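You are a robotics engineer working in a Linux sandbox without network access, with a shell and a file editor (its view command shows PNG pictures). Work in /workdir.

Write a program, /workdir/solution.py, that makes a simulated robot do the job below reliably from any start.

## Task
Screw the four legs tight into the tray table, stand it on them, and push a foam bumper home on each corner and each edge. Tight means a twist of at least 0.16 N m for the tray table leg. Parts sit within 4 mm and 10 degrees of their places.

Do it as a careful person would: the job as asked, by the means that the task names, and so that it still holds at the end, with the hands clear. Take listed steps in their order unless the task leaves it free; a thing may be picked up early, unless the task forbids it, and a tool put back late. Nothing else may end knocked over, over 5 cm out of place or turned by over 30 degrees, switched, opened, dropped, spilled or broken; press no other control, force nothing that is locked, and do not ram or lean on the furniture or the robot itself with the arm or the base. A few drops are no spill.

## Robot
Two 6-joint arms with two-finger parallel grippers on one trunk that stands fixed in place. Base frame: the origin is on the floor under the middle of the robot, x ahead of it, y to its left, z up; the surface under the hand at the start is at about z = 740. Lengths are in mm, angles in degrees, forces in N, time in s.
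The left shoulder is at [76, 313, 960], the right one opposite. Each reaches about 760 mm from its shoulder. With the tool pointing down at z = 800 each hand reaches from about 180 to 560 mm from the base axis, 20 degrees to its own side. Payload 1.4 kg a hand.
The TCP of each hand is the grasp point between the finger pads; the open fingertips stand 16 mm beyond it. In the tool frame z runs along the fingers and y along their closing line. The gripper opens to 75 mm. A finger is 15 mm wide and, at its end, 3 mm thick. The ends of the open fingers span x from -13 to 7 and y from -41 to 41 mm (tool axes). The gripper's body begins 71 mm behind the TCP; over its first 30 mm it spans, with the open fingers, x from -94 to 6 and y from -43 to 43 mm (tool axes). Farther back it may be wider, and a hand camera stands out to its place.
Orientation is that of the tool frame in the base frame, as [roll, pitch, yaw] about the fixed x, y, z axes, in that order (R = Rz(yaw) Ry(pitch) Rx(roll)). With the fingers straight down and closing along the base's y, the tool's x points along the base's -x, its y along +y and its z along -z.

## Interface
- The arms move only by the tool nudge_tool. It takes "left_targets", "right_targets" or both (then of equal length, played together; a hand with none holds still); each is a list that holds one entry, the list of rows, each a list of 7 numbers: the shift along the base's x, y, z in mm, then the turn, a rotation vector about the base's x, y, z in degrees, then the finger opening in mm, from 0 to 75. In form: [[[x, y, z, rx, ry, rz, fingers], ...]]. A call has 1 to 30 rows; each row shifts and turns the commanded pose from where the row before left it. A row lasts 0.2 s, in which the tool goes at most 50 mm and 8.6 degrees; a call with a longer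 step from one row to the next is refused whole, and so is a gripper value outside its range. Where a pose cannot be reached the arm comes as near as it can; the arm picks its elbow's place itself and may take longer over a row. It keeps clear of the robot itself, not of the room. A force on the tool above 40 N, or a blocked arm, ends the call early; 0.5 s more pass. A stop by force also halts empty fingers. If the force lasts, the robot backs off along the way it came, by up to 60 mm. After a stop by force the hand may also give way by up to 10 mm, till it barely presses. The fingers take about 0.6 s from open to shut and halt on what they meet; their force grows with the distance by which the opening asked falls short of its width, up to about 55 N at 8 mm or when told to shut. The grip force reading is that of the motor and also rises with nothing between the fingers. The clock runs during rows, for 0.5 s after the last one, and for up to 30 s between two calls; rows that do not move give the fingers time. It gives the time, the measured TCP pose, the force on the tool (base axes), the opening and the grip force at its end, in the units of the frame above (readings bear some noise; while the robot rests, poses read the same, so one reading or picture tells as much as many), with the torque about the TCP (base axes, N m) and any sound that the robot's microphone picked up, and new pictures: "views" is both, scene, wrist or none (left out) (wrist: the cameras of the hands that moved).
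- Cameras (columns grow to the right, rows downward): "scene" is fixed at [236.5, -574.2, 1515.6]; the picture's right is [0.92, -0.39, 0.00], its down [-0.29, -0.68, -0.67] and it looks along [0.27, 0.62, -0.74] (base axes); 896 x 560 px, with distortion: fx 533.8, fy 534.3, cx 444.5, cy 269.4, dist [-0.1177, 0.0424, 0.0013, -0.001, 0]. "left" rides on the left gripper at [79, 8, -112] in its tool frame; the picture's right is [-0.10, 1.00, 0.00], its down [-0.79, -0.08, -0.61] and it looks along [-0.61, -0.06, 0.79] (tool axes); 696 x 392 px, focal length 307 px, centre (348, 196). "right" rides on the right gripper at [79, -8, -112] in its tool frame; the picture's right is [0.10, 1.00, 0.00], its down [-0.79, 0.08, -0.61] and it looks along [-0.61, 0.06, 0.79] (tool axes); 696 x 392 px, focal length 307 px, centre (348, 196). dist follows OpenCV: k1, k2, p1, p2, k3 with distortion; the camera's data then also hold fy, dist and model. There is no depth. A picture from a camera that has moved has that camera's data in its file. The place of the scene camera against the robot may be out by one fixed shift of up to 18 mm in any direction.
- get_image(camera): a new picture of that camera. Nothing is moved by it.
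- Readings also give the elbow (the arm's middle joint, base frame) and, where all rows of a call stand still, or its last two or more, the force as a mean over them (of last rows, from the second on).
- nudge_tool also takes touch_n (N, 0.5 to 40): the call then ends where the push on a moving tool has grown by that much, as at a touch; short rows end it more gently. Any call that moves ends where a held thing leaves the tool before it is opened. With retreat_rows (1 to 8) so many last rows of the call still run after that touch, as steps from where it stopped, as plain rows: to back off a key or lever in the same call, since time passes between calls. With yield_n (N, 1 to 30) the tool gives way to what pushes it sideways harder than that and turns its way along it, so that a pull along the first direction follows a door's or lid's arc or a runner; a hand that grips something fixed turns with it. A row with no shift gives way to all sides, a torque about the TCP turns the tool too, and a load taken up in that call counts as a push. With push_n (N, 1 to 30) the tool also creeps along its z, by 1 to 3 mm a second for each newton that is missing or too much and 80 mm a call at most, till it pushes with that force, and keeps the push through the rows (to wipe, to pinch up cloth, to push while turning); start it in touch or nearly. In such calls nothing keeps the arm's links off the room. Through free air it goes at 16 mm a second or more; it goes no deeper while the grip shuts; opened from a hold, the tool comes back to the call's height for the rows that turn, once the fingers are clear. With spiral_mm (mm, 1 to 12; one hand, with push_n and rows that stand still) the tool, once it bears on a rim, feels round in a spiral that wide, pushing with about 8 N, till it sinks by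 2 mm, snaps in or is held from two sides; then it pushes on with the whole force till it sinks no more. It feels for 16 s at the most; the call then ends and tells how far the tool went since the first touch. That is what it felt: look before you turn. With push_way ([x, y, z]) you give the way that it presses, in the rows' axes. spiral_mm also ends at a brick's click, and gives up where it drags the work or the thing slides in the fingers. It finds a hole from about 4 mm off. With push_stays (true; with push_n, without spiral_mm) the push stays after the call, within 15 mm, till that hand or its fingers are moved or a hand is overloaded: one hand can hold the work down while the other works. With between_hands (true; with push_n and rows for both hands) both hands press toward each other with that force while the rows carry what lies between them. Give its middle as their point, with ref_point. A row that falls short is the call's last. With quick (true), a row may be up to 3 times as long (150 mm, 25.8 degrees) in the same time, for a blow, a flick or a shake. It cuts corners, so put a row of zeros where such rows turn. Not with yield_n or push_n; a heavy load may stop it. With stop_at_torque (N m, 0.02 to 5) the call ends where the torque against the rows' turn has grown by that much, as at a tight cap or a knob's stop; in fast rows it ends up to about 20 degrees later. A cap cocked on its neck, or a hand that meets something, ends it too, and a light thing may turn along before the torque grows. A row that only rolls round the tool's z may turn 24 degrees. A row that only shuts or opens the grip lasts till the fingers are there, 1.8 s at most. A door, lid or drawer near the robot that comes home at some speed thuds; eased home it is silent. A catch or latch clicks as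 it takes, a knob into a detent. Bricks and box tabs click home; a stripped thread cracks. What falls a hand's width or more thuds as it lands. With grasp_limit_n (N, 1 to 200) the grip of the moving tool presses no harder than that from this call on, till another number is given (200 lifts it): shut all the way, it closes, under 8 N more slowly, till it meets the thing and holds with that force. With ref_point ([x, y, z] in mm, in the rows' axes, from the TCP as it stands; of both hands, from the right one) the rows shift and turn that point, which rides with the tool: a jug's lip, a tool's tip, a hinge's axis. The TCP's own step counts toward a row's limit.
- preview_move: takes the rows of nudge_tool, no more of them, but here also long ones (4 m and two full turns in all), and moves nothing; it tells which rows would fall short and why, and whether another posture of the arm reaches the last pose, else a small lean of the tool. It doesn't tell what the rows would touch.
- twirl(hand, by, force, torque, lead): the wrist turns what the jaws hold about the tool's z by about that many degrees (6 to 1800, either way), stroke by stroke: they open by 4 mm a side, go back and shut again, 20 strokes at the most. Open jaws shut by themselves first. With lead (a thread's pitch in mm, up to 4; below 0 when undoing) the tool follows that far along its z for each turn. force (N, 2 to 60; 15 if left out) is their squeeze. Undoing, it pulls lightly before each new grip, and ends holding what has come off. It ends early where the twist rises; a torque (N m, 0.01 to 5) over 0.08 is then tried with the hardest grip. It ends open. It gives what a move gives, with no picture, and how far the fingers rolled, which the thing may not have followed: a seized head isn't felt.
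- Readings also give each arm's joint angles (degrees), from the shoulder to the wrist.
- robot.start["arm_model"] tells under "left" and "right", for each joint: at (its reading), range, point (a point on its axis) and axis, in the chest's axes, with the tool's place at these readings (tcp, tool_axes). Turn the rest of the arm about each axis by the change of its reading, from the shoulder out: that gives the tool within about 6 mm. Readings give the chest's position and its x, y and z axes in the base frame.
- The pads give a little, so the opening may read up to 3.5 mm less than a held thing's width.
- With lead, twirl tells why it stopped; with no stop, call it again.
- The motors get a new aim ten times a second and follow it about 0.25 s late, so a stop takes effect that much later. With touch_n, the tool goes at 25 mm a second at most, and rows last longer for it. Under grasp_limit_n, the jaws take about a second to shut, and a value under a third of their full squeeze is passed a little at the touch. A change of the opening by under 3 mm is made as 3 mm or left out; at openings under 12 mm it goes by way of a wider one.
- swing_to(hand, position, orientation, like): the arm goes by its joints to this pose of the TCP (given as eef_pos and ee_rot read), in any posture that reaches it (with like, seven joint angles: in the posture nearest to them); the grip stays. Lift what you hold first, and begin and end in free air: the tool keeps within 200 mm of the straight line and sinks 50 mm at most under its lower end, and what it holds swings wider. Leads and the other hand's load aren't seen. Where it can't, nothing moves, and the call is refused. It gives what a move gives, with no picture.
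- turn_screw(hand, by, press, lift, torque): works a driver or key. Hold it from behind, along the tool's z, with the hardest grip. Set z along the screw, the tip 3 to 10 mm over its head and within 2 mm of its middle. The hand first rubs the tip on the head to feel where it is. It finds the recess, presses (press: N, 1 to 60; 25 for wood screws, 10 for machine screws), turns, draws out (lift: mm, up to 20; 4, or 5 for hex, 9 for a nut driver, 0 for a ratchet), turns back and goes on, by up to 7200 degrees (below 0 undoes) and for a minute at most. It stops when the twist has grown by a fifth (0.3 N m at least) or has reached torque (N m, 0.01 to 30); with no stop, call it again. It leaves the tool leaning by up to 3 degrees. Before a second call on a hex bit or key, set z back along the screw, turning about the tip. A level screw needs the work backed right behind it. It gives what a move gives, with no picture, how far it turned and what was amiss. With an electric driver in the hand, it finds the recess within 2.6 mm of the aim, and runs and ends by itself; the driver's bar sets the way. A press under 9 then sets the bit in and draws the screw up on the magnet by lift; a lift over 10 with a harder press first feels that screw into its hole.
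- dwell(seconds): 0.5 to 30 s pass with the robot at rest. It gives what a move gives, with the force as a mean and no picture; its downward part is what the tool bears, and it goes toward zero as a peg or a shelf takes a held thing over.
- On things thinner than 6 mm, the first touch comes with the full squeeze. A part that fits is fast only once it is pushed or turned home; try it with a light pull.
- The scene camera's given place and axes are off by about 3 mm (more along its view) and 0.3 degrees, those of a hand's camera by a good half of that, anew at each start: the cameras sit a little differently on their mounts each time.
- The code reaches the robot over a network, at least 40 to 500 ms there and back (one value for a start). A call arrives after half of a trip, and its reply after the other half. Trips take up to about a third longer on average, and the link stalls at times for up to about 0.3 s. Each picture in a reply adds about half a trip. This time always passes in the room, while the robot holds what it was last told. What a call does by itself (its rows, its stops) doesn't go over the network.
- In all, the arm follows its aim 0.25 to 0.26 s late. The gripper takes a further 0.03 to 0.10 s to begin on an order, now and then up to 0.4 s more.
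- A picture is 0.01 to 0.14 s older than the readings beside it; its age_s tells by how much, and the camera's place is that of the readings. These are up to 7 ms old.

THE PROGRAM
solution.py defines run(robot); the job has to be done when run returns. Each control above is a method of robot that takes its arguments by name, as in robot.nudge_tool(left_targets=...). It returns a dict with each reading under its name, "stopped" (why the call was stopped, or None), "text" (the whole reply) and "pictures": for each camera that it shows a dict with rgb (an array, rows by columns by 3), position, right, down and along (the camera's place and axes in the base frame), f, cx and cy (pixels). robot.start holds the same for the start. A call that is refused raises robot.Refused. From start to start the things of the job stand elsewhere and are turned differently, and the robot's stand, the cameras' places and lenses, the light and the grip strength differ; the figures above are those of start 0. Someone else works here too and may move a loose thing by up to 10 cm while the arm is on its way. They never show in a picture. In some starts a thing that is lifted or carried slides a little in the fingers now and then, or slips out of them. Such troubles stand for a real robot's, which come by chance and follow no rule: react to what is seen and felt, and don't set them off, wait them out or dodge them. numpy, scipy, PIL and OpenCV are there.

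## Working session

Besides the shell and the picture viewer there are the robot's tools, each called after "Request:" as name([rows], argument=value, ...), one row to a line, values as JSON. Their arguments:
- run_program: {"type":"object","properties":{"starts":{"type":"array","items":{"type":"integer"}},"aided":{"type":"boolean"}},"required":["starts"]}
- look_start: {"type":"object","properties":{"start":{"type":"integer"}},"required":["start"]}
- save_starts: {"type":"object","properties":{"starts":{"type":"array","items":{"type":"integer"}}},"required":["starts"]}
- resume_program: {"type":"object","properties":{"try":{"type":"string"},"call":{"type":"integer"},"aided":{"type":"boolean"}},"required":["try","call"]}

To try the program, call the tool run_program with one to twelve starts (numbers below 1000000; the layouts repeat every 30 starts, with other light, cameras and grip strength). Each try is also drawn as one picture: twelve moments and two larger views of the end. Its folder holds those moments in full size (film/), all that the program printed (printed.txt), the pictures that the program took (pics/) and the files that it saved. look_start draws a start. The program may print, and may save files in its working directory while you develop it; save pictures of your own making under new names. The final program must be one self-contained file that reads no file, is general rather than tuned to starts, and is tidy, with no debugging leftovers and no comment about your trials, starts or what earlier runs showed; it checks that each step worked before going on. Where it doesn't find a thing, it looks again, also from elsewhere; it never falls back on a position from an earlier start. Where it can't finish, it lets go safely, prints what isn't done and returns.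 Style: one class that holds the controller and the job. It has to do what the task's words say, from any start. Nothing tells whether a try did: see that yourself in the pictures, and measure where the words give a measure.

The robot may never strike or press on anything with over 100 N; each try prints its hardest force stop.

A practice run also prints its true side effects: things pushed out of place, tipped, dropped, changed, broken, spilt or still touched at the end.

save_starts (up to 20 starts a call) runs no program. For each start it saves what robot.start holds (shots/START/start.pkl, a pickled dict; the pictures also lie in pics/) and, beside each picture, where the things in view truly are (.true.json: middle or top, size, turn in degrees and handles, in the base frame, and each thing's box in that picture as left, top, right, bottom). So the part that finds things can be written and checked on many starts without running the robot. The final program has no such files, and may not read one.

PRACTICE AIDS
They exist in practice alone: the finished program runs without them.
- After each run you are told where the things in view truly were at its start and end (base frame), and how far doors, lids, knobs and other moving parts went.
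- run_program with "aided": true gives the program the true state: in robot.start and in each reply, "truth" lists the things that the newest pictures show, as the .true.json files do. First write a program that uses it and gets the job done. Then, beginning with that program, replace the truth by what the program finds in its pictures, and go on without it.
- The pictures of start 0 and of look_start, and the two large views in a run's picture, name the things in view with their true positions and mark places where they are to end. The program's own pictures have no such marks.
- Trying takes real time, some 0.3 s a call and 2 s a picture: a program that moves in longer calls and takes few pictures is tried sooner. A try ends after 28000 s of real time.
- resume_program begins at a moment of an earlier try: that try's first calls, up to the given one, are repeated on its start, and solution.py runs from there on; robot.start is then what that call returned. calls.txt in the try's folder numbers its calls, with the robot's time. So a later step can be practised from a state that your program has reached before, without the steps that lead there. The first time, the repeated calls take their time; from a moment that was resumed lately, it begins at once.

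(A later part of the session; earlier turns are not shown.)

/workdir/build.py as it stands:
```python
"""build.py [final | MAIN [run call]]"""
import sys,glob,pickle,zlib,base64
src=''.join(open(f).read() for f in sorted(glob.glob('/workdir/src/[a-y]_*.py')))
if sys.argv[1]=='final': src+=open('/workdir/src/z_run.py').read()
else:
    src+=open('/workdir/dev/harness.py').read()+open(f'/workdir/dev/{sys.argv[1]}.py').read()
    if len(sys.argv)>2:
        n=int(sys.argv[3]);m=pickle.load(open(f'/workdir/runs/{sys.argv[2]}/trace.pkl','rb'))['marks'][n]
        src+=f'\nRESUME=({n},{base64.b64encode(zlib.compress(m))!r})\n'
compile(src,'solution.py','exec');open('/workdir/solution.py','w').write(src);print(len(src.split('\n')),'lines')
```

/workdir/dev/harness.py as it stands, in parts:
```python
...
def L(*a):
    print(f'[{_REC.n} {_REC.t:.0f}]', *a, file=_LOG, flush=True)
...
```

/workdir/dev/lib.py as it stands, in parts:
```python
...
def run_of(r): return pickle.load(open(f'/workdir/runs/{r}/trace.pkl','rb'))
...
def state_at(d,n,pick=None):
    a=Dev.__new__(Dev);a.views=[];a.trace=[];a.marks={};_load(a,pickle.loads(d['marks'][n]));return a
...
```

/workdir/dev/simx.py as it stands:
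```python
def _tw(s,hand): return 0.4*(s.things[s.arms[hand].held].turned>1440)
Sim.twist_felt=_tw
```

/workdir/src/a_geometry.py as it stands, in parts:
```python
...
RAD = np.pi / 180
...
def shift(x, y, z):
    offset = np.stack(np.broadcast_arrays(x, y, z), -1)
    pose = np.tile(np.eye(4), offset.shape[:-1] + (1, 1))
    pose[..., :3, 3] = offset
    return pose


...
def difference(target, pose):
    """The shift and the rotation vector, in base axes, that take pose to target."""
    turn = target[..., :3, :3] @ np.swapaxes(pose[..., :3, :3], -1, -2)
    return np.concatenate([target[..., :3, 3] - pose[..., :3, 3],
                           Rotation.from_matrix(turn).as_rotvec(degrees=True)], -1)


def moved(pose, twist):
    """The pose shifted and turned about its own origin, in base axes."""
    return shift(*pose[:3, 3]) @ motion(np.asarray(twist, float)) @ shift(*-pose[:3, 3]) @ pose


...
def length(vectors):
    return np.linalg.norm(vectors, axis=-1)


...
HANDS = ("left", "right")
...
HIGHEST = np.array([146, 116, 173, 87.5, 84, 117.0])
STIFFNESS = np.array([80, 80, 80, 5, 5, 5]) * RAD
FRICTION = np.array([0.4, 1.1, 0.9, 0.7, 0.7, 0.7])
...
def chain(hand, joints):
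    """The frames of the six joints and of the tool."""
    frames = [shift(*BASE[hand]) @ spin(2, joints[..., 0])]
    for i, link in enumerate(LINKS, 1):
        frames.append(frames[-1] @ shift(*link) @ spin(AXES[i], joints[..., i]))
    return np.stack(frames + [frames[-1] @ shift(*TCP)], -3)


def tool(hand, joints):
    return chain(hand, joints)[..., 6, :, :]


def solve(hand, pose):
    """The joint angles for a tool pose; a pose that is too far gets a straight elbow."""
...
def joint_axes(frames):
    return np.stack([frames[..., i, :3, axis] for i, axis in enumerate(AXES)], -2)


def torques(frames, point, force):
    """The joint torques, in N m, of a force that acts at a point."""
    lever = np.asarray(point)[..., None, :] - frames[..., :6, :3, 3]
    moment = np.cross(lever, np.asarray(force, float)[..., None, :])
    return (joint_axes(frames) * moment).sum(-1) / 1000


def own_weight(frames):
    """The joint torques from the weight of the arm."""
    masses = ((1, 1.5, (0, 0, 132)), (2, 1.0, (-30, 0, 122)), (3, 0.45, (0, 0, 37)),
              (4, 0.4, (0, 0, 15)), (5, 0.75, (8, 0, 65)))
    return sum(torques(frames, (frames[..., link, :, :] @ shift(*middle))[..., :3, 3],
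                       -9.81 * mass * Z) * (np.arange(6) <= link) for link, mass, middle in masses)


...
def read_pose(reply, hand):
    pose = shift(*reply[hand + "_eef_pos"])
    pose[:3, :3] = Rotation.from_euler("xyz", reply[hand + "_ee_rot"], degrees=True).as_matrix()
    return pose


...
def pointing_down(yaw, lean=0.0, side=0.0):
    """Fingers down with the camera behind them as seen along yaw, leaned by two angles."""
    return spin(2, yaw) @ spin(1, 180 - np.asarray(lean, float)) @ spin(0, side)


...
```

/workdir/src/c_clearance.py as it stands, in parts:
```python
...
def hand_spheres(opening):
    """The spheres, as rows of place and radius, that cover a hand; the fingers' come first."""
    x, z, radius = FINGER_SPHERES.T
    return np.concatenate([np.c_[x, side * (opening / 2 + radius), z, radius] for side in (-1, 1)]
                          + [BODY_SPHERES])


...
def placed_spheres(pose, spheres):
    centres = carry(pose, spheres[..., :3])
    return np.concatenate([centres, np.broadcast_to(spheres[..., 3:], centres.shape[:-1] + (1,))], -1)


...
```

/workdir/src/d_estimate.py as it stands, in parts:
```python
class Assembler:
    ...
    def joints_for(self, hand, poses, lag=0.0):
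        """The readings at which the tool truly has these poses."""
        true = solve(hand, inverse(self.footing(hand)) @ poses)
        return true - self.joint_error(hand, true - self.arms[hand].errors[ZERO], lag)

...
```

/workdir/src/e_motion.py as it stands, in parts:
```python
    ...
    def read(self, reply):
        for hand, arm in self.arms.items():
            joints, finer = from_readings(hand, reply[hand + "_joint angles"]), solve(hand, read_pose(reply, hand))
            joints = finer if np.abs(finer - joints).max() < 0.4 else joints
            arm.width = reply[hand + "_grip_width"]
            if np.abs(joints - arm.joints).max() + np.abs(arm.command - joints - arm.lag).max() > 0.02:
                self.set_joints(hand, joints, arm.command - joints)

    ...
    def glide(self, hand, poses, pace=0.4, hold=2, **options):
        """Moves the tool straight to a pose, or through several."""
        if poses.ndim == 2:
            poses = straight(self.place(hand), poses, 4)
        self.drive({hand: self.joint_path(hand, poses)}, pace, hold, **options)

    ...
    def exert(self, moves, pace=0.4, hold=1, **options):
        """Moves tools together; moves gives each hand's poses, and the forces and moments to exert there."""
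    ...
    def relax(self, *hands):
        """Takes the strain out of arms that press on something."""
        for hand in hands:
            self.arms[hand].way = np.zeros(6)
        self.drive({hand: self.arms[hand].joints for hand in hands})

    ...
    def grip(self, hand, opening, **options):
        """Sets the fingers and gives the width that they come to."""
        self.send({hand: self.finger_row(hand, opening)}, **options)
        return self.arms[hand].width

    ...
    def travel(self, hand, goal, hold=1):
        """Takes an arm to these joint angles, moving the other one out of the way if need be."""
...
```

```bash
cd /workdir; cat > dev/kp.py <<'E'
exec(open('/workdir/dev/lib.py').read())
np.set_printoptions(precision=2,suppress=True,linewidth=200)
rows=[]
for r in sys.argv[1:]:
    d=run_of(r);a=state_at(d,min(d['marks']));n0=min(d['marks'])
    for h in HANDS:
        P=tool(h,a.arms[h].command)
        for c in d['calls']:
            if c['n']<=n0: continue
            name,k=c['call'];E=read_pose(c,h)
            if name=='swing_to' and k['hand']==h: P=shift(*k['position']);P[:3,:3]=Rotation.from_euler('xyz',k['orientation'],True).as_matrix()
            for row in k.get(h+'_targets',[[]])[0]: P=moved(P,row[:6])
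            if c['stopped'] or name!='nudge_tool': continue
            q=solve(h,E);fr=chain(h,q);tau=-(torques(fr,fr[6,:3,3],np.array(c[h+'_ft_force']))+joint_axes(fr)@np.array(c[h+'_ft_torque']))
            rows.append(np.r_[solve(h,P)-q,tau,c['n']])
R=np.array(rows)
for j in range(6):
    x,y=R[:,j]*RAD,R[:,6+j];A=np.c_[x,np.ones(len(x))];s=np.linalg.lstsq(A,y,rcond=None)[0]
    big=np.argsort(-np.abs(x))[:6]
    print(j+1,s,'res',np.std(y-A@s).round(2),[(int(R[i,12]),round(R[i,j],1),round(y[i],2)) for i in big])
E
python3 dev/kp.py 016_start22 017_start22 018_start22 019_start22 020_start22 | sed 's/np.float64//g'
```

```text
1 [17.6   0.01] res 0.29 [(238, (-1.3), (-0.13)), (240, (-1.3), (0.03)), (239, (-1.3), (0.12)), (241, (-1.3), (0.12)), (242, (-1.3), (-0.11)), (237, (-1.3), (-0.01))]
2 [24.07  0.27] res 0.71 [(241, (-3.9), (-4.39)), (242, (-3.9), (-4.36)), (223, (3.8), (5.09)), (220, (-2.9), (-0.95)), (223, (2.9), (2.84)), (191, (2.8), (2.65))]
3 [32.36  0.24] res 0.66 [(223, (3.8), (4.48)), (241, (-3.1), (-3.99)), (242, (-3.1), (-3.95)), (215, (-2.8), (-0.1)), (218, (-2.8), (-0.4)), (217, (-2.8), (-0.2))]
4 [1.12 0.17] res 0.35 [(221, (-7.9), (-0.68)), (222, (-7.7), (-0.7)), (222, (-6.5), (-0.54)), (221, (-6.4), (-0.33)), (241, (-5.4), (-1.42)), (242, (-5.4), (-1.39))]
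5 [7.39 0.  ] res 0.13 [(223, (-9.3), (-1.85)), (223, (5.7), (1.27)), (221, (3.3), (0.61)), (222, (3.2), (0.59)), (222, (-2.7), (-0.74)), (221, (-1.9), (-0.31))]
6 [4.16 0.01] res 0.07 [(87, (3.5), (0.39)), (136, (3.0), (0.45)), (45, (3.0), (0.26)), (86, (2.6), (0.27)), (84, (2.6), (0.23)), (85, (2.5), (0.29))]
```

```bash
cd /workdir; python3 - <<'E'
s=open('dev/kp.py').read()
s=s.replace("rows.append(np.r_[solve(h,P)-q,tau,c['n']])","rows.append(np.r_[solve(h,P)-q,tau,c['n'],own_weight(fr),h=='left'])")
s=s[:s.index('R=np.array(rows)')]+'''R=np.array(rows)
for left in (0,1):
  S=R[R[:,19]==left];S=S[np.r_[True,np.abs(np.diff(S[:,:6],axis=0)).max(1)>.05]]
  for j in range(6):
    x,y,g=S[:,j],S[:,6+j],S[:,13+j];A=np.c_[y,g,np.ones(len(x))];s=np.linalg.lstsq(A,x,rcond=None)[0]
    big=np.argsort(-np.abs(x))[:7]
    print(left,j+1,s,'kp',round(57.3/s[0],1),'res',np.std(x-A@s).round(2),[(int(S[i,12]),round(S[i,j],1),round(y[i],2),round(g[i],1)) for i in big])
'''
open('dev/kp.py','w').write(s)
E
python3 dev/kp.py 016_start22 017_start22 018_start22 019_start22 020_start22 | sed 's/np.float64//g'
```

```text
0 1 [ 0.56  0.   -0.06] kp 102.9 res 0.29 [(80, (0.9), (1.01), (0.0)), (78, (0.9), (1.02), (0.0)), (136, (-0.8), (-0.42), (0.0)), (76, (0.8), (0.9), (0.0)), (132, (-0.8), (-0.36), (0.0)), (98, (-0.8), (0.09), (0.0)), (135, (-0.7), (-0.48), (0.0))]
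0 2 [ 0.76 -0.05 -0.34] kp 75.2 res 0.9 [(241, (-3.9), (-4.39), (8.0)), (242, (-3.9), (-4.36), (8.0)), (223, (3.8), (5.09), (3.8)), (220, (-2.9), (-0.95), (8.6)), (220, (-2.5), (-0.78), (8.9)), (110, (-2.3), (-0.71), (10.9)), (222, (-2.2), (-1.23), (5.1))]
0 3 [0.86 0.02 0.05] kp 66.5 res 0.4 [(223, (3.8), (4.48), (5.7)), (241, (-3.1), (-3.99), (6.1)), (242, (-3.1), (-3.95), (6.1)), (114, (2.6), (2.64), (4.8)), (113, (2.4), (3.53), (4.8)), (115, (2.0), (1.44), (4.8)), (117, (1.9), (1.69), (4.7))]
0 4 [ 0.54 -0.02 -0.57] kp 105.3 res 1.25 [(222, (-6.5), (-0.54), (1.1)), (221, (-6.4), (-0.33), (1.1)), (241, (-5.4), (-1.42), (0.9)), (242, (-5.4), (-1.39), (0.9)), (222, (5.2), (0.79), (0.9)), (225, (2.6), (0.17), (0.9)), (223, (2.6), (0.49), (0.7))]
0 5 [ 3.5  -0.6  -0.06] kp 16.4 res 0.64 [(223, (-9.3), (-1.85), (-0.3)), (221, (3.3), (0.61), (-0.2)), (222, (3.2), (0.59), (-0.2)), (222, (-2.7), (-0.74), (-0.2)), (221, (1.3), (0.25), (-0.2)), (226, (-1.1), (-0.16), (-0.2)), (225, (-1.1), (-0.13), (-0.2))]
0 6 [  5.76 -10.02  -0.2 ] kp 9.9 res 0.5 [(87, (3.5), (0.39), (0.0)), (136, (3.0), (0.45), (-0.0)), (86, (2.6), (0.27), (0.0)), (84, (2.6), (0.23), (0.0)), (85, (2.5), (0.29), (0.0)), (135, (2.1), (0.22), (-0.0)), (83, (2.0), (0.15), (0.0))]
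1 1 [ 0.49  0.   -0.05] kp 116.9 res 0.43 [(238, (-1.3), (-0.13), (0.0)), (242, (-1.3), (-0.11), (0.0)), (237, (-1.3), (-0.01), (0.0)), (230, (-1.2), (-0.15), (0.0)), (236, (-1.2), (0.07), (0.0)), (45, (-1.1), (-1.04), (0.0)), (44, (-1.1), (-0.69), (0.0))]
1 2 [ 0.85  0.05 -0.29] kp 67.8 res 1.12 [(223, (2.9), (2.84), (2.5)), (191, (2.8), (2.65), (6.0)), (213, (2.8), (0.4), (11.5)), (193, (2.7), (2.11), (6.1)), (180, (2.7), (2.72), (6.0)), (212, (2.7), (0.46), (11.5)), (213, (2.7), (0.18), (11.5))]
1 3 [ 0.73  0.15 -1.2 ] kp 78.4 res 0.82 [(215, (-2.8), (-0.1), (4.8)), (217, (-2.8), (-0.2), (4.8)), (219, (-2.8), (-0.68), (4.8)), (216, (-2.8), (-0.61), (4.8)), (214, (-2.7), (0.59), (4.8)), (214, (-2.6), (0.06), (4.8)), (215, (-2.4), (0.19), (4.8))]
1 4 [ 0.23 -0.43 -0.76] kp 253.2 res 1.29 [(221, (-7.9), (-0.68), (1.2)), (222, (-7.7), (-0.7), (1.2)), (222, (4.1), (1.33), (1.0)), (41, (-2.7), (0.76), (0.1)), (40, (-2.6), (0.49), (0.1)), (42, (-2.5), (0.5), (0.1)), (179, (-2.4), (0.36), (0.1))]
1 5 [ 2.27 -1.39  0.08] kp 25.3 res 0.62 [(223, (5.7), (1.27), (0.2)), (221, (-1.9), (-0.31), (0.1)), (100, (-1.8), (-0.32), (0.4)), (101, (-1.8), (-0.27), (0.4)), (222, (-1.8), (-0.23), (0.1)), (221, (-1.7), (-0.19), (0.1)), (37, (1.5), (0.3), (0.1))]
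1 6 [  4.52 -13.29  -0.01] kp 12.7 res 0.69 [(45, (3.0), (0.26), (-0.0)), (210, (2.3), (0.17), (-0.0)), (234, (-2.2), (0.06), (0.0)), (44, (2.2), (0.17), (-0.0)), (235, (-2.1), (0.02), (0.0)), (43, (2.1), (0.11), (-0.0)), (229, (-1.9), (-0.08), (0.0))]
```

```bash
cd /workdir; cat > dev/m_x.py <<'E'
def main(a):
    h='left';a.grip(h,0)
    for lean,side in ((45,0),(10,45),(0,0)):
        P=shift(490 if lean>20 else 450,330,746+16)@pointing_down(5,lean,side)
        sp=placed_spheres(P,hand_spheres(0));P=shift(0,0,746-(sp[:,2]-sp[:,3]).min())@P
        a.travel(h,a.joints_for(h,shift(0,0,30)@P),hold=2)
        a.glide(h,P)
        for F in (3,6,9,12,15,18,22,26,30,35):
            try: a.exert({h:(P[None],-F*Z)},0.4,2)
            except RuntimeError as e:
                L('F',F,e,difference(tool(h,C),tool(h,a.arms[h].joints)));break
            arm=a.arms[h];C=arm.command;fr=chain(h,arm.joints);c=a.reply
            tau=-(torques(fr,fr[6,:3,3],np.array(c[h+'_mean force']))+joint_axes(fr)@np.array(c[h+'_ft_torque']))
            L('F',F,'lag',arm.lag,'load',arm.load,'miss',arm.aim-arm.joints,'tau',(tau*10).round(0),'cart',difference(tool(h,arm.command),tool(h,arm.joints)),c[h+'_mean force'],c[h+'_ft_torque'])
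        a.relax(h);a.glide(h,shift(0,0,40)@P)
E
python3 dev/sim.py m_x 019_start22:235 -v | cut -c1-200 | tail -5;  python3 build.py m_x 019_start22 235
```

```text
F 22 lag [ 0.4  7.9  1.7 -4.5 -1.3 -0.5] load [ 0.   5.9  3.  -4.9 -0.6  0.1] miss [0. 0. 0. 0. 0. 0.] tau [-0. -0. -0. -0. -0. -0.] cart [-25.3   4.5 -57.5   0.9   5.2   1. ] [0, 0, 0] [0, 0, 0]
F 26 lag [ 0.4  9.   2.3 -5.4 -1.4 -0.4] load [ 0.   7.   3.5 -5.8 -0.7  0.2] miss [0. 0. 0. 0. 0. 0.] tau [-0. -0. -0. -0. -0. -0.] cart [-30.7   4.5 -66.    0.9   6.    0.9] [0, 0, 0] [0, 0, 0]
F 30 lag [ 0.4 10.1  2.8 -6.2 -1.5 -0.4] load [ 0.   8.1  4.1 -6.7 -0.8  0.2] miss [0. 0. 0. 0. 0. 0.] tau [-0. -0. -0. -0. -0. -0.] cart [-36.2   4.4 -74.2   1.    6.7   0.9] [0, 0, 0] [0, 0, 0]
F 35 lag [ 0.4 11.4  3.5 -7.4 -1.6 -0.4] load [ 0.   9.4  4.8 -7.8 -1.   0.2] miss [ 0.  0.  0.  0. -0.  0.] tau [-0. -0. -0. -0. -0. -0.] cart [-43.4   4.3 -84.4   1.1   7.6   0.8] [0, 0, 0] [0, 0, 0
== 019_start22:235 calls 43 pics 0 t 82 cpu 1
2116 lines
```

Request:
resume_program(try="019_start22", call=235, aided=true)

```text
start 22: the program ran to its end; ended at 788 s after 4 calls; force stops 0; side effects: tray board is still touched; picture: runs/021_start22/film.png
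truly, at the start (base frame, mm): tray table top middle [360.0, 10.0, 760.0], turned -90.0 degrees; tray table leg middle [498.0, 287.0, 761.0], turned 95.0 degrees; tray table leg middle [468.0, 377.0, 761.0], turned -96.0 degrees; tray table leg middle [446.0, 215.0, 811.0], turned 16.0 degrees; tray table leg middle [507.0, 191.0, 762.0], turned -177.0 degrees; corner bumper middle [321.0, 244.0, 762.0], turned 45.0 degrees; corner bumper middle [321.0, 344.0, 762.0], turned 45.0 degrees; corner bumper middle [231.0, 244.0, 762.0], turned 45.0 degrees; corner bumper middle [231.0, 344.0, 762.0], turned 45.0 degrees; long edge bumper middle [360.0, -211.0, 762.0], turned 0.0 degrees; short edge bumper middle [280.0, -336.0, 762.0], turned 0.0 degrees; long edge bumper middle [360.0, -273.0, 762.0], turned 0.0 degrees; short edge bumper middle [440.0, -336.0, 762.0], turned 0.0 degrees; work board middle [360.0, 10.0, 743.0], turned -90.0 degrees; tray table leaflet middle [710.0, 101.0, 873.0], turned -87.0 degrees
truly, at the end (base frame, mm): tray table top middle [372.0, 18.0, 857.0], turned -92.0 degrees; tray table leg middle [329.0, 137.0, 776.0], turned -87.0 degrees; tray table leg middle [322.0, -97.0, 776.0], turned -86.0 degrees; tray table leg middle [296.0, 138.0, 905.0], turned 92.0 degrees; tray table leg middle [288.0, -96.0, 905.0], turned -81.0 degrees; corner bumper middle [321.0, 244.0, 762.0], turned 45.0 degrees; corner bumper middle [321.0, 344.0, 762.0], turned 45.0 degrees; corner bumper middle [231.0, 244.0, 762.0], turned 45.0 degrees; corner bumper middle [231.0, 344.0, 762.0], turned 45.0 degrees; long edge bumper middle [360.0, -211.0, 762.0], turned 0.0 degrees; short edge bumper middle [280.0, -336.0, 762.0], turned 0.0 degrees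; long edge bumper middle [360.0, -273.0, 762.0], turned 0.0 degrees; short edge bumper middle [440.0, -336.0, 762.0], turned 0.0 degrees; work board middle [360.0, 10.0, 743.0], turned -90.0 degrees; tray table leaflet middle [710.0, 101.0, 873.0], turned -87.0 degrees
Traceback (most recent call last):
  File "solution.py", line 2093, in run
    try: main(a)
         ~~~~^^^
  File "solution.py", line 2111, in main
    tau=-(torques(fr,fr[6,:3,3],np.array(c[h+'_mean force']))+joint_axes(fr)@np.array(c[h+'_ft_torque']))
                                         ~^^^^^^^^^^^^^^^^^
KeyError: 'left_mean force'

calls 239 time 787.4 cpu 1 wall 11
```

```bash
cd /workdir; cut -c1-280 runs/021_start22/log.txt | head -70
```

```text
[236 778]   grip left 0 -> 0.0 41.0
[239 787] Traceback (most recent call last):
  File "solution.py", line 2093, in run
    try: main(a)
         ~~~~^^^
  File "solution.py", line 2111, in main
    tau=-(torques(fr,fr[6,:3,3],np.array(c[h+'_mean force']))+joint_axes(fr)@np.array(c[h+'_ft_torque']))
                                         ~^^^^^^^^^^^^^^^^^
KeyError: 'left_mean force'

[239 787] MARK end
```

```bash
cd /workdir; sed -i "s/_mean force/_ft_force/g" dev/m_x.py;  python3 build.py m_x 019_start22 235
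```

```text
2116 lines
```

Request:
resume_program(try="019_start22", call=235, aided=true)

```text
start 22: the program ran to its end; ended at 851 s after 37 calls; force stops 0; side effects: none; picture: runs/022_start22/film.png
truly, at the start (base frame, mm): tray table top middle [360.0, 10.0, 760.0], turned -90.0 degrees; tray table leg middle [498.0, 287.0, 761.0], turned 95.0 degrees; tray table leg middle [468.0, 377.0, 761.0], turned -96.0 degrees; tray table leg middle [446.0, 215.0, 811.0], turned 16.0 degrees; tray table leg middle [507.0, 191.0, 762.0], turned -177.0 degrees; corner bumper middle [321.0, 244.0, 762.0], turned 45.0 degrees; corner bumper middle [321.0, 344.0, 762.0], turned 45.0 degrees; corner bumper middle [231.0, 244.0, 762.0], turned 45.0 degrees; corner bumper middle [231.0, 344.0, 762.0], turned 45.0 degrees; long edge bumper middle [360.0, -211.0, 762.0], turned 0.0 degrees; short edge bumper middle [280.0, -336.0, 762.0], turned 0.0 degrees; long edge bumper middle [360.0, -273.0, 762.0], turned 0.0 degrees; short edge bumper middle [440.0, -336.0, 762.0], turned 0.0 degrees; work board middle [360.0, 10.0, 743.0], turned -90.0 degrees; tray table leaflet middle [710.0, 101.0, 873.0], turned -87.0 degrees
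truly, at the end (base frame, mm): tray table top middle [372.0, 18.0, 857.0], turned -92.0 degrees; tray table leg middle [329.0, 137.0, 776.0], turned -87.0 degrees; tray table leg middle [322.0, -97.0, 776.0], turned -86.0 degrees; tray table leg middle [296.0, 138.0, 905.0], turned 92.0 degrees; tray table leg middle [288.0, -96.0, 905.0], turned -81.0 degrees; corner bumper middle [321.0, 244.0, 762.0], turned 45.0 degrees; corner bumper middle [321.0, 344.0, 762.0], turned 45.0 degrees; corner bumper middle [231.0, 244.0, 762.0], turned 45.0 degrees; corner bumper middle [231.0, 344.0, 762.0], turned 45.0 degrees; long edge bumper middle [360.0, -210.0, 762.0], turned 0.0 degrees; short edge bumper middle [280.0, -335.0, 762.0], turned 0.0 degrees; long edge bumper middle [360.0, -272.0, 762.0], turned 0.0 degrees; short edge bumper middle [440.0, -335.0, 762.0], turned 0.0 degrees; work board middle [360.0, 10.0, 743.0], turned -90.0 degrees; tray table leaflet middle [710.0, 101.0, 873.0], turned -87.0 degrees
calls 272 time 850.4 cpu 1 wall 86
```

```bash
cd /workdir; cut -c1-280 runs/022_start22/log.txt | head -70
```

```text
[236 777]   grip left 0 -> 0.0 41.0
[239 787] F 3 lag [-0.8  2.8 -0.2  6.4 -1.1  0.4] load [0.  0.9 0.6 5.5 0.  0. ] miss [-0.2 -0.  -0.1  0.1 -0.1 -0.1] tau [ 2. 23. 19. 11. -1.  1.] cart [-30.   -3.1 -34.4   0.7   9.   -0.2] [1.4, -0.5, 4.7] [-0.04, -0.08, 0.03]
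[240 789] F 6 lag [-0.8  3.5  0.6 11.5 -1.  -1. ] load [ 0.   1.8  1.2 11.   0.1  0. ] miss [-0.2 -0.2  0.2 -0.3 -0.1 -0.3] tau [-3. 37. 28. 16.  1. -1.] cart [-58.8  -5.5 -51.7  -0.5  15.6   0.7] [0.8, 1.0, 8.4] [-0.03, -0.1, -0.09]
[241 792] F 9 lag [-0.7  2.8  1.7 13.7 -1.  -0.9] load [ 0.   2.7  1.8 16.5  0.1  0. ] miss [-0.2  0.7  0.7 -3.5 -0.1 -0.2] tau [ 4. 42. 39. 21. -2.  0.] cart [-74.5  -5.8 -52.6  -0.6  18.2   0.6] [3.4, -0.6, 8.7] [-0.01, -0.11, -0.05]
[242 794] STOPPED stopped in row 7 (left hand): the arm was blocked (hand on something outside); the commanded pose is now the measured one
[243 796] F 12 a move was stopped: stopped in row 7 (left hand): the arm was blocked (hand on something outside); the commanded pose is now the measured one [-78.1  -7.1 -57.2  -0.6  18.5   0.5]
[248 807] F 3 lag [ 0.5  2.1  0.9 -1.8 -4.   1.8] load [ 0.   0.8  0.3 -1.4 -3.7  1. ] miss [ 0.  -0.1  0.1  0.2  0.6  0.1] tau [ 5. 21.  7. -4. -9.  3.] cart [-10.6  10.3 -24.7   3.7   1.4  -0.8] [0.2, -1.3, 6.2] [-0.06, 0.07, 0.01]
[249 809] F 6 lag [ 0.5  0.4  0.9 -2.9 -7.7  2.8] load [ 0.   1.5  0.6 -2.9 -7.5  2. ] miss [ 0.   0.2 -0.3  0.6  0.7  0.1] tau [  8.  21.  11.  -1. -10.   3.] cart [ -3.5  23.2 -21.    8.4  -0.4  -1.4] [1.6, -2.0, 5.7] [-0.14, 0.03, 0.04]
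[250 811] F 9 lag [  0.5   3.9  -0.3  -4.  -11.5   3.7] load [  0.    2.3   1.   -4.3 -11.2   3. ] miss [ 0.1  0.1 -0.4  0.9  0.7  0. ] tau [ 12.  37.   6. -12. -18.   6.] cart [ -8.   32.7 -45.9  11.7   1.4  -2.2] [-2.0, -3.3, 12.5] [-0.21, 0.03, 0.01]
[251 813] F 12 lag [  0.6   4.3   0.5  -5.9 -15.2   4.8] load [  0.    3.1   1.3  -5.8 -15.    4.1] miss [ 0.1 -0.2  0.1  0.5  0.7  0.1] tau [ 11.  48.  10. -15. -22.   7.] cart [-11.9  42.8 -56.8  15.6   1.6  -3.1] [-2.4, -3.0, 15.8] [-0.3, 0.05, -0.01]
[252 815] F 15 lag [  1.    3.2   1.5  -6.5 -17.9   5.4] load [  0.    3.8   1.6  -7.2 -18.7   5.1] miss [ 0.5  0.7 -0.6  1.3  1.7 -0.3] tau [ 12.  60.  32.  -3. -25.   7.] cart [-14.2  53.9 -54.3  18.6   1.8  -2.9] [3.7, -3.0, 16.1] [-0.38, 0.11, 0.07]
[253 817] F 18 lag [  1.    6.1   1.2  -8.8 -21.5   6.4] load [  0.    4.6   1.9  -8.6 -22.5   6.1] miss [ 0.6  0.   0.2  0.4  1.8 -0.3] tau [ 22.  72.  19. -18. -34.  10.] cart [-20.2  63.7 -76.1  22.    2.9  -4. ] [-1.5, -6.0, 22.7] [-0.43, 0.09, 0.07]
[254 819] F 22 lag [  1.    6.9   3.3 -10.7 -26.5   7.6] load [  0.    5.6   2.3 -10.6 -27.5   7.5] miss [ 0.5 -0.1  0.4  0.5  1.8 -0.4] tau [ 15.  99.  42. -13. -39.  12.] cart [-36.4  73.8 -89.8  26.4   5.2  -5.4] [2.4, -4.0, 28.2] [-0.57, 0.22, 0.11]
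[255 821] STOPPED stopped in row 6 (left hand): the arm was blocked (hand on something outside); the commanded pose is now the measured one
[256 822] F 26 a move was stopped: stopped in row 6 (left hand): the arm was blocked (hand on something outside); the commanded pose is now the measured one [ -36.8   80.6 -101.7   25.2    5.5   -3.5]
[261 832] F 3 lag [-0.6  2.3 -0.9 -1.3 -0.7  0.5] load [ 0.   0.8  0.4 -0.7 -0.1  0. ] miss [-0.1  0.1 -0.4 -0.2 -0.3 -0.2] tau [  0.  12.  -4. -10.  -1.   0.] cart [  3.3  -1.3 -12.7   0.7   0.2  -1. ] [-3.6, -0.4, 5.3] [-0.03, 0.02, 0.03]
[262 834] F 6 lag [-0.5  2.6  0.2 -2.6 -0.6 -0.6] load [ 0.   1.6  0.8 -1.3 -0.2  0. ] miss [ 0.  -0.4  0.3 -0.9 -0.1 -0.2] tau [ -3.  17.  -1. -10.   2.  -1.] cart [  0.3  -2.1 -18.8   0.5   0.2   0.2] [-3.4, 0.7, 6.4] [0.02, -0.02, -0.03]
[263 835] F 9 lag [ 0.3  0.5  1.6 -2.9 -0.7 -0.5] load [ 0.   2.4  1.2 -2.  -0.3  0.1] miss [-0.  -0.1 -0.1 -0.5 -0.1 -0.1] tau [ 1. 31. 24.  6. -0. -0.] cart [-0.6  3.6 -9.7  0.7 -0.7  0.9] [3.0, 0.1, 6.8] [-0.01, 0.01, -0.02]
[264 836] F 12 lag [-0.4  4.4  0.3 -3.2 -0.6 -0.4] load [ 0.   3.2  1.6 -2.7 -0.3  0.1] miss [ 0.1 -0.2 -0.4 -0.1 -0.  -0.1] tau [-4. 45. 17. -7.  2. -0.] cart [ -5.4  -1.7 -30.8   0.5   1.6   0. ] [-2.0, 0.8, 13.1] [0.03, -0.03, 0.01]
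[265 838] F 15 lag [ 0.3  5.   2.2 -3.9 -0.7 -0.4] load [ 0.   4.   2.  -3.3 -0.4  0.1] miss [ 0.  -0.4 -0.2 -0.2 -0.  -0.1] tau [ 4. 69. 38. -1. -2.  0.] cart [-18.7   2.8 -40.4   0.5   3.4   0.8] [1.3, -0.8, 17.8] [-0.03, -0.01, -0.02]
[266 840] F 18 lag [ 0.3  5.7  2.6 -4.4 -0.8 -0.4] load [ 0.   4.9  2.4 -4.  -0.5  0.1] miss [-0.  -0.5 -0.3 -0.  -0.  -0.1] tau [ 4. 83. 45. -1. -2.  0.] cart [-22.6   2.7 -46.    0.5   4.    0.8] [1.6, -0.8, 21.3] [0.05, -0.02, -0.03]
[267 841] F 22 lag [ 0.4  6.7  3.2 -5.3 -0.8 -0.3] load [ 0.   5.9  3.  -4.9 -0.6  0.1] miss [ 0.1 -0.7 -0.2 -0.   0.1 -0. ] tau [-3. 91. 42. -7.  1. -1.] cart [-27.7   3.1 -53.8   0.5   4.7   0.8] [-1.0, 0.9, 24.8] [0.03, -0.08, -0.06]
[268 843] F 26 lag [ 0.4  7.8  3.6 -6.  -0.2 -0.3] load [ 0.   7.   3.5 -5.8 -0.7  0.2] miss [ 0.  -0.6 -0.4  0.2 -0.1 -0.1] tau [  4. 103.  50.  -6.  -2.   0.] cart [-32.5   0.3 -61.6  -0.2   5.4   0.7] [-0.1, -0.9, 27.6] [0.02, -0.09, -0.04]
[269 844] F 30 lag [ 0.3  8.4  3.9 -6.7 -1.2 -0.3] load [ 0.   8.1  4.1 -6.7 -0.8  0.2] miss [ 0.  -1.1 -0.6  0.3 -0.1 -0.1] tau [  1. 116.  58.  -6.  -1.  -0.] cart [-36.    2.9 -66.4   0.8   5.7   0.7] [0.7, 0.0, 30.8] [0.0, -0.06, -0.04]
[270 846] F 35 lag [ 0.4  9.3  4.8 -7.9 -1.2 -0.2] load [ 0.   9.4  4.8 -7.8 -1.   0.2] miss [ 0.1 -1.5 -0.4  0.2  0.  -0. ] tau [  6. 127.  62.  -7.  -3.   0.] cart [-42.5   2.9 -74.2   0.8   6.3   0.6] [0.7, -1.5, 33.9] [-0.01, -0.09, -0.04]
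[272 850] MARK end
```

```bash
cd /workdir; sed -i 's/^STIFFNESS = np.array(\[80, 80, 80, 5, 5, 5\])/STIFFNESS = np.array([80, 80, 80, 9.5, 9.5, 9.5])/' src/a_geometry.py; cat > dev/m_x.py <<'E'
def main(a):
    h='left';a.grip(h,0)
    for lean,side,hold,Fs in ((50,0,2,(5,10,12,14,16,18,20,23,26,30)),(50,0,0,(5,10,12,14,16,18,20,23,26,30)),(50,0,6,(6,12,14,16,18,20)),(50,0,2,(20,)),(10,45,6,(8,16,20,23,26,29,32))):
        P=shift(510 if lean>20 else 450,330,746+16)@pointing_down(5,lean,side)
        sp=placed_spheres(P,hand_spheres(0));P=shift(0,0,746-(sp[:,2]-sp[:,3]).min())@P
        if side: a.travel(h,a.joints_for(h,shift(0,0,30)@P),hold=2)
        elif hold==2 and len(Fs)>1: a.travel(h,a.joints_for(h,shift(0,0,30)@P),hold=2)
        a.glide(h,P);L('test',lean,side,hold)
        for F in Fs:
            try: a.exert({h:(P[None],-F*Z)},0.4 if hold else 1,hold)
            except RuntimeError as e:
                L('F',F,str(e)[:50]);break
            arm=a.arms[h];C=arm.command;fr=chain(h,arm.joints);c=a.reply
            tau=-(torques(fr,fr[6,:3,3],np.array(c[h+'_ft_force']))+joint_axes(fr)@np.array(c[h+'_ft_torque']));D=difference(tool(h,arm.command),tool(h,arm.joints))
            L('F',F,'lag',arm.lag,'miss',arm.aim-arm.joints,'tau',(tau*10).round(0),'cart',length(D[:3]).round(),length(D[3:]).round(1),c[h+'_ft_force'],c[h+'_ft_torque'])
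        a.relax(h);a.glide(h,shift(0,0,30)@P)
E
python3 dev/sim.py m_x 019_start22:235 | cut -c1-200 | tail -5;  python3 build.py m_x 019_start22 235
```

```text
== 019_start22:235 calls 52 pics 0 t 103 cpu 1
2117 lines
```

Request:
resume_program(try="019_start22", call=235, aided=true)

```text
start 22: the program ran to its end; ended at 872 s after 43 calls; force stops 0; side effects: none; picture: runs/023_start22/film.png
truly, at the start (base frame, mm): tray table top middle [360.0, 10.0, 760.0], turned -90.0 degrees; tray table leg middle [498.0, 287.0, 761.0], turned 95.0 degrees; tray table leg middle [468.0, 377.0, 761.0], turned -96.0 degrees; tray table leg middle [446.0, 215.0, 811.0], turned 16.0 degrees; tray table leg middle [507.0, 191.0, 762.0], turned -177.0 degrees; corner bumper middle [321.0, 244.0, 762.0], turned 45.0 degrees; corner bumper middle [321.0, 344.0, 762.0], turned 45.0 degrees; corner bumper middle [231.0, 244.0, 762.0], turned 45.0 degrees; corner bumper middle [231.0, 344.0, 762.0], turned 45.0 degrees; long edge bumper middle [360.0, -211.0, 762.0], turned 0.0 degrees; short edge bumper middle [280.0, -336.0, 762.0], turned 0.0 degrees; long edge bumper middle [360.0, -273.0, 762.0], turned 0.0 degrees; short edge bumper middle [440.0, -336.0, 762.0], turned 0.0 degrees; work board middle [360.0, 10.0, 743.0], turned -90.0 degrees; tray table leaflet middle [710.0, 101.0, 873.0], turned -87.0 degrees
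truly, at the end (base frame, mm): tray table top middle [372.0, 18.0, 857.0], turned -92.0 degrees; tray table leg middle [329.0, 137.0, 776.0], turned -87.0 degrees; tray table leg middle [322.0, -97.0, 776.0], turned -86.0 degrees; tray table leg middle [296.0, 138.0, 905.0], turned 92.0 degrees; tray table leg middle [288.0, -96.0, 905.0], turned -81.0 degrees; corner bumper middle [321.0, 244.0, 762.0], turned 45.0 degrees; corner bumper middle [321.0, 344.0, 762.0], turned 45.0 degrees; corner bumper middle [231.0, 244.0, 762.0], turned 45.0 degrees; corner bumper middle [231.0, 344.0, 762.0], turned 45.0 degrees; long edge bumper middle [360.0, -211.0, 762.0], turned 0.0 degrees; short edge bumper middle [280.0, -336.0, 762.0], turned 0.0 degrees; long edge bumper middle [360.0, -273.0, 762.0], turned 0.0 degrees; short edge bumper middle [440.0, -336.0, 762.0], turned 0.0 degrees; work board middle [360.0, 10.0, 743.0], turned -90.0 degrees; tray table leaflet middle [710.0, 101.0, 873.0], turned -87.0 degrees
calls 278 time 872.1 cpu 1 wall 100
```

```bash
cd /workdir; cut -c1-220 runs/023_start22/log.txt | head -70
```

```text
[236 778]   grip left 0 -> 0.0 41.0
[238 785] test 50 0 2
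[239 788] F 5 lag [-0.8  3.1  0.5  6.1 -1.1 -0.8] miss [-0.2 -0.4  0.   0.1  0.  -0.1] tau [ 2. 32. 24. 14. -1.  0.] cart 54.0 9.7 [1.2, -0.4, 6.8] [-0.01, -0.02, 0.0]
[240 790] F 10 lag [-0.8  2.6  1.1 10.7 -0.7 -0.9] miss [-0.2  0.1 -0.4 -0.7  0.4 -0.1] tau [-4. 37. 26. 16.  1. -1.] cart 74.0 14.4 [0.5, 1.1, 8.2] [-0.02, -0.08, -0.08]
[241 792] F 12 lag [-0.7  5.4  1.5 13.1  0.5 -0.8] miss [-0.1 -0.3 -0.3 -0.3  0.1 -0. ] tau [ 4. 63. 37. 24. -1.  0.] cart 108.0 20.0 [-1.4, -0.9, 15.4] [0.03, -0.03, -0.02]
[242 794] F 14 lag [-0.7  3.9  1.8 14.4  0.3 -0.8] miss [-0.1  0.2 -0.5 -1.1 -0.1 -0.1] tau [-3. 56. 39. 24.  2. -0.] cart 105.0 20.2 [0.6, 0.6, 12.6] [0.04, -0.13, 0.03]
[243 796] STOPPED stopped in row 5 (left hand): the arm was blocked (hand on something outside); the commanded pose is now the measured one
[244 797] F 16 a move was stopped: stopped in row 5 (left hand): 
[247 803] test 50 0 0
[248 804] F 5 lag [ 0.2  0.1  1.5  5.4  0.3 -0.7] miss [ 0.1 -0.1  0.1 -0.6 -0.2  0.1] tau [-2. 15. 14.  7.  1. -1.] cart 36.0 7.0 [1.3, 0.5, 2.8] [0.05, -0.03, 0.0]
[249 806] F 10 lag [ 0.2  3.7  2.3 11.  -0.6  0.5] miss [ 0.1 -0.6 -0.  -0.3  0.3 -0.1] tau [ 2. 49. 34. 21. -1.  1.] cart 94.0 17.2 [0.5, -0.5, 11.1] [-0.04, -0.08, 0.0]
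[250 807] F 12 lag [ 0.3  4.4  2.1 12.2  1.  -0.9] miss [ 0.1 -0.5  0.5 -1.2  0.4 -0.2] tau [ 2. 52. 33. 21. -0. -0.] cart 101.0 18.7 [-0.5, -0.5, 12.3] [0.04, -0.07, 0.01]
[251 808] STOPPED stopped in row 1 (left hand): the arm was blocked (hand on something outside); the commanded pose is now the measured one
[252 809] F 14 a move was stopped: stopped in row 1 (left hand): 
[255 815] test 50 0 6
[256 818] F 6 lag [-0.1  2.7  1.9  6.9  0.8  0.5] miss [ 0.4 -0.4  0.1 -0.2  0.2 -0.1] tau [ 1. 39. 25. 16. -0.  0.] cart 66.0 11.6 [-0.2, -0.3, 9.2] [-0.01, -0.03, 0.04]
[257 822] F 12 lag [-0.   2.8  2.4 11.5  0.9 -0.3] miss [ 0.5  0.7 -0.7 -1.9  0.2  0.4] tau [-2. 46. 35. 20.  1. -1.] cart 90.0 16.8 [1.3, 0.6, 10.3] [0.06, -0.07, -0.01]
[258 824] F 14 lag [-0.1  5.3  2.7 13.8  0.7  0.7] miss [ 0.4 -0.2  0.4 -1.8  0.   0.1] tau [-1. 68. 43. 27.  1. -0.] cart 119.0 21.8 [-0.4, 0.3, 16.2] [0.01, -0.02, -0.02]
[259 828] STOPPED stopped in row 9 (left hand): the arm was blocked (hand on something outside); the commanded pose is now the measured one
[260 828] F 16 a move was stopped: stopped in row 9 (left hand): 
[263 834] test 50 0 2
[264 839] STOPPED stopped in row 18 (left hand): the arm was blocked (hand on something outside); the commanded pose is now the measured one
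[265 840] F 20 a move was stopped: stopped in row 18 (left hand):
[269 850] test 10 45 6
[270 852] F 8 lag [ 0.4  3.3  0.7 -1.8 -5.7  2.3] miss [-0.1 -0.1 -0.5  0.7 -0.   0.2] tau [  1.  33.  11.  -6. -11.   4.] cart 40.0 5.9 [-0.6, -0.4, 9.9] [-0.05, 0.04, 0.02]
[271 855] F 16 lag [ -0.2   2.4   1.6  -3.8 -11.2   3.6] miss [-0.1 -0.1 -0.5  0.8 -0.2  0. ] tau [ -2.  48.  25.  -3. -16.   5.] cart 50.0 11.7 [2.0, 0.6, 12.9] [-0.2, 0.1, 0.02]
[272 858] F 20 lag [ -0.2   6.    2.1  -4.5 -13.7   4.4] miss [-0.  -0.5 -0.4  1.1 -0.1  0.1] tau [  1.  72.  29. -10. -24.   7.] cart 80.0 14.2 [0.2, -0.1, 20.8] [-0.24, 0.12, -0.01]
[273 860] F 23 lag [  0.3   6.5   2.7  -5.5 -15.8   4.8] miss [-0.1 -0.7 -0.1  0.8 -0.2 -0. ] tau [  6.  81.  36.  -9. -29.   8.] cart 91.0 16.1 [2.0, -1.4, 22.5] [-0.24, 0.1, 0.05]
[274 863] F 26 lag [ -0.2   7.3   2.9  -6.1 -17.7   4.1] miss [-0.1 -0.7 -0.2  0.9 -0.2  0.1] tau [ -3.  92.  41.  -9. -29.   9.] cart 99.0 18.2 [1.5, 0.9, 25.6] [-0.31, 0.11, 0.01]
[275 866] F 29 lag [ -0.2   8.    3.2  -6.7 -19.7   6. ] miss [-0.  -0.8 -0.3  1.1 -0.2  0.1] tau [ -2. 103.  46. -11. -33.  10.] cart 109.0 20.4 [2.0, 0.5, 28.6] [-0.34, 0.15, 0.06]
[276 868] F 32 lag [  0.3   8.2   3.7  -7.9 -21.7   6.5] miss [-0.1 -1.4 -0.1  0.7 -0.2  0.1] tau [  6. 110.  50. -11. -38.  11.] cart 118.0 22.3 [3.3, -1.5, 30.5] [-0.32, 0.14, 0.06]
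[278 872] MARK end
```

```bash
cd /workdir; ls; wc -l src/*.py dev/*.py; cat build.py
```

```text
build.py
dev
k0.py
maps.py
pics
runs
shots
solution.py
src
start0
summ.py
   356 src/a_geometry.py
   244 src/b_pictures.py
    71 src/c_clearance.py
   395 src/d_estimate.py
   334 src/e_motion.py
   177 src/f_handling.py
   255 src/g_legs.py
   161 src/h_turn.py
    14 dev/c0.py
    16 dev/c1.py
    14 dev/f0.py
    38 dev/f1.py
    48 dev/f2.py
    42 dev/f3.py
    15 dev/f4.py
    10 dev/g0.py
    33 dev/g1.py
     6 dev/guard.py
   105 dev/harness.py
    14 dev/jl.py
    15 dev/k1.py
    22 dev/kp.py
    58 dev/lib.py
    12 dev/m_dbg.py
     6 dev/m_legs.py
    28 dev/m_p1.py
    17 dev/m_p2.py
    19 dev/m_p3.py
    16 dev/m_p4.py
    20 dev/m_p5.py
     3 dev/m_survey.py
     5 dev/m_t1.py
     6 dev/m_t2.py
    16 dev/m_x.py
    31 dev/mock.py
    11 dev/mont.py
    12 dev/ov.py
    32 dev/p1.py
    34 dev/p2.py
    83 dev/plib.py
    10 dev/res.py
    20 dev/res2.py
     3 dev/s1.py
     7 dev/s2.py
    10 dev/s3.py
    17 dev/s4.py
     6 dev/s5.py
     8 dev/s6.py
    44 dev/sim.py
     2 dev/simx.py
    45 dev/t1.py
    33 dev/t2.py
    11 dev/t3.py
    28 dev/t4.py
    19 dev/t5.py
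    23 dev/t6.py
    22 dev/t7.py
   150 dev/v0.py
     9 dev/v1.py
    11 dev/x.py
  3272 total
"""build.py [final | MAIN [run call]]"""
import sys,glob,pickle,zlib,base64
src=''.join(open(f).read() for f in sorted(glob.glob('/workdir/src/[a-y]_*.py')))
if sys.argv[1]=='final': src+=open('/workdir/src/z_run.py').read()
else:
    src+=open('/workdir/dev/harness.py').read()+open(f'/workdir/dev/{sys.argv[1]}.py').read()
    if len(sys.argv)>2:
        n=int(sys.argv[3]);m=pickle.load(open(f'/workdir/runs/{sys.argv[2]}/trace.pkl','rb'))['marks'][n]
        src+=f'\nRESUME=({n},{base64.b64encode(zlib.compress(m))!r})\n'
compile(src,'solution.py','exec');open('/workdir/solution.py','w').write(src);print(len(src.split('\n')),'lines')
```

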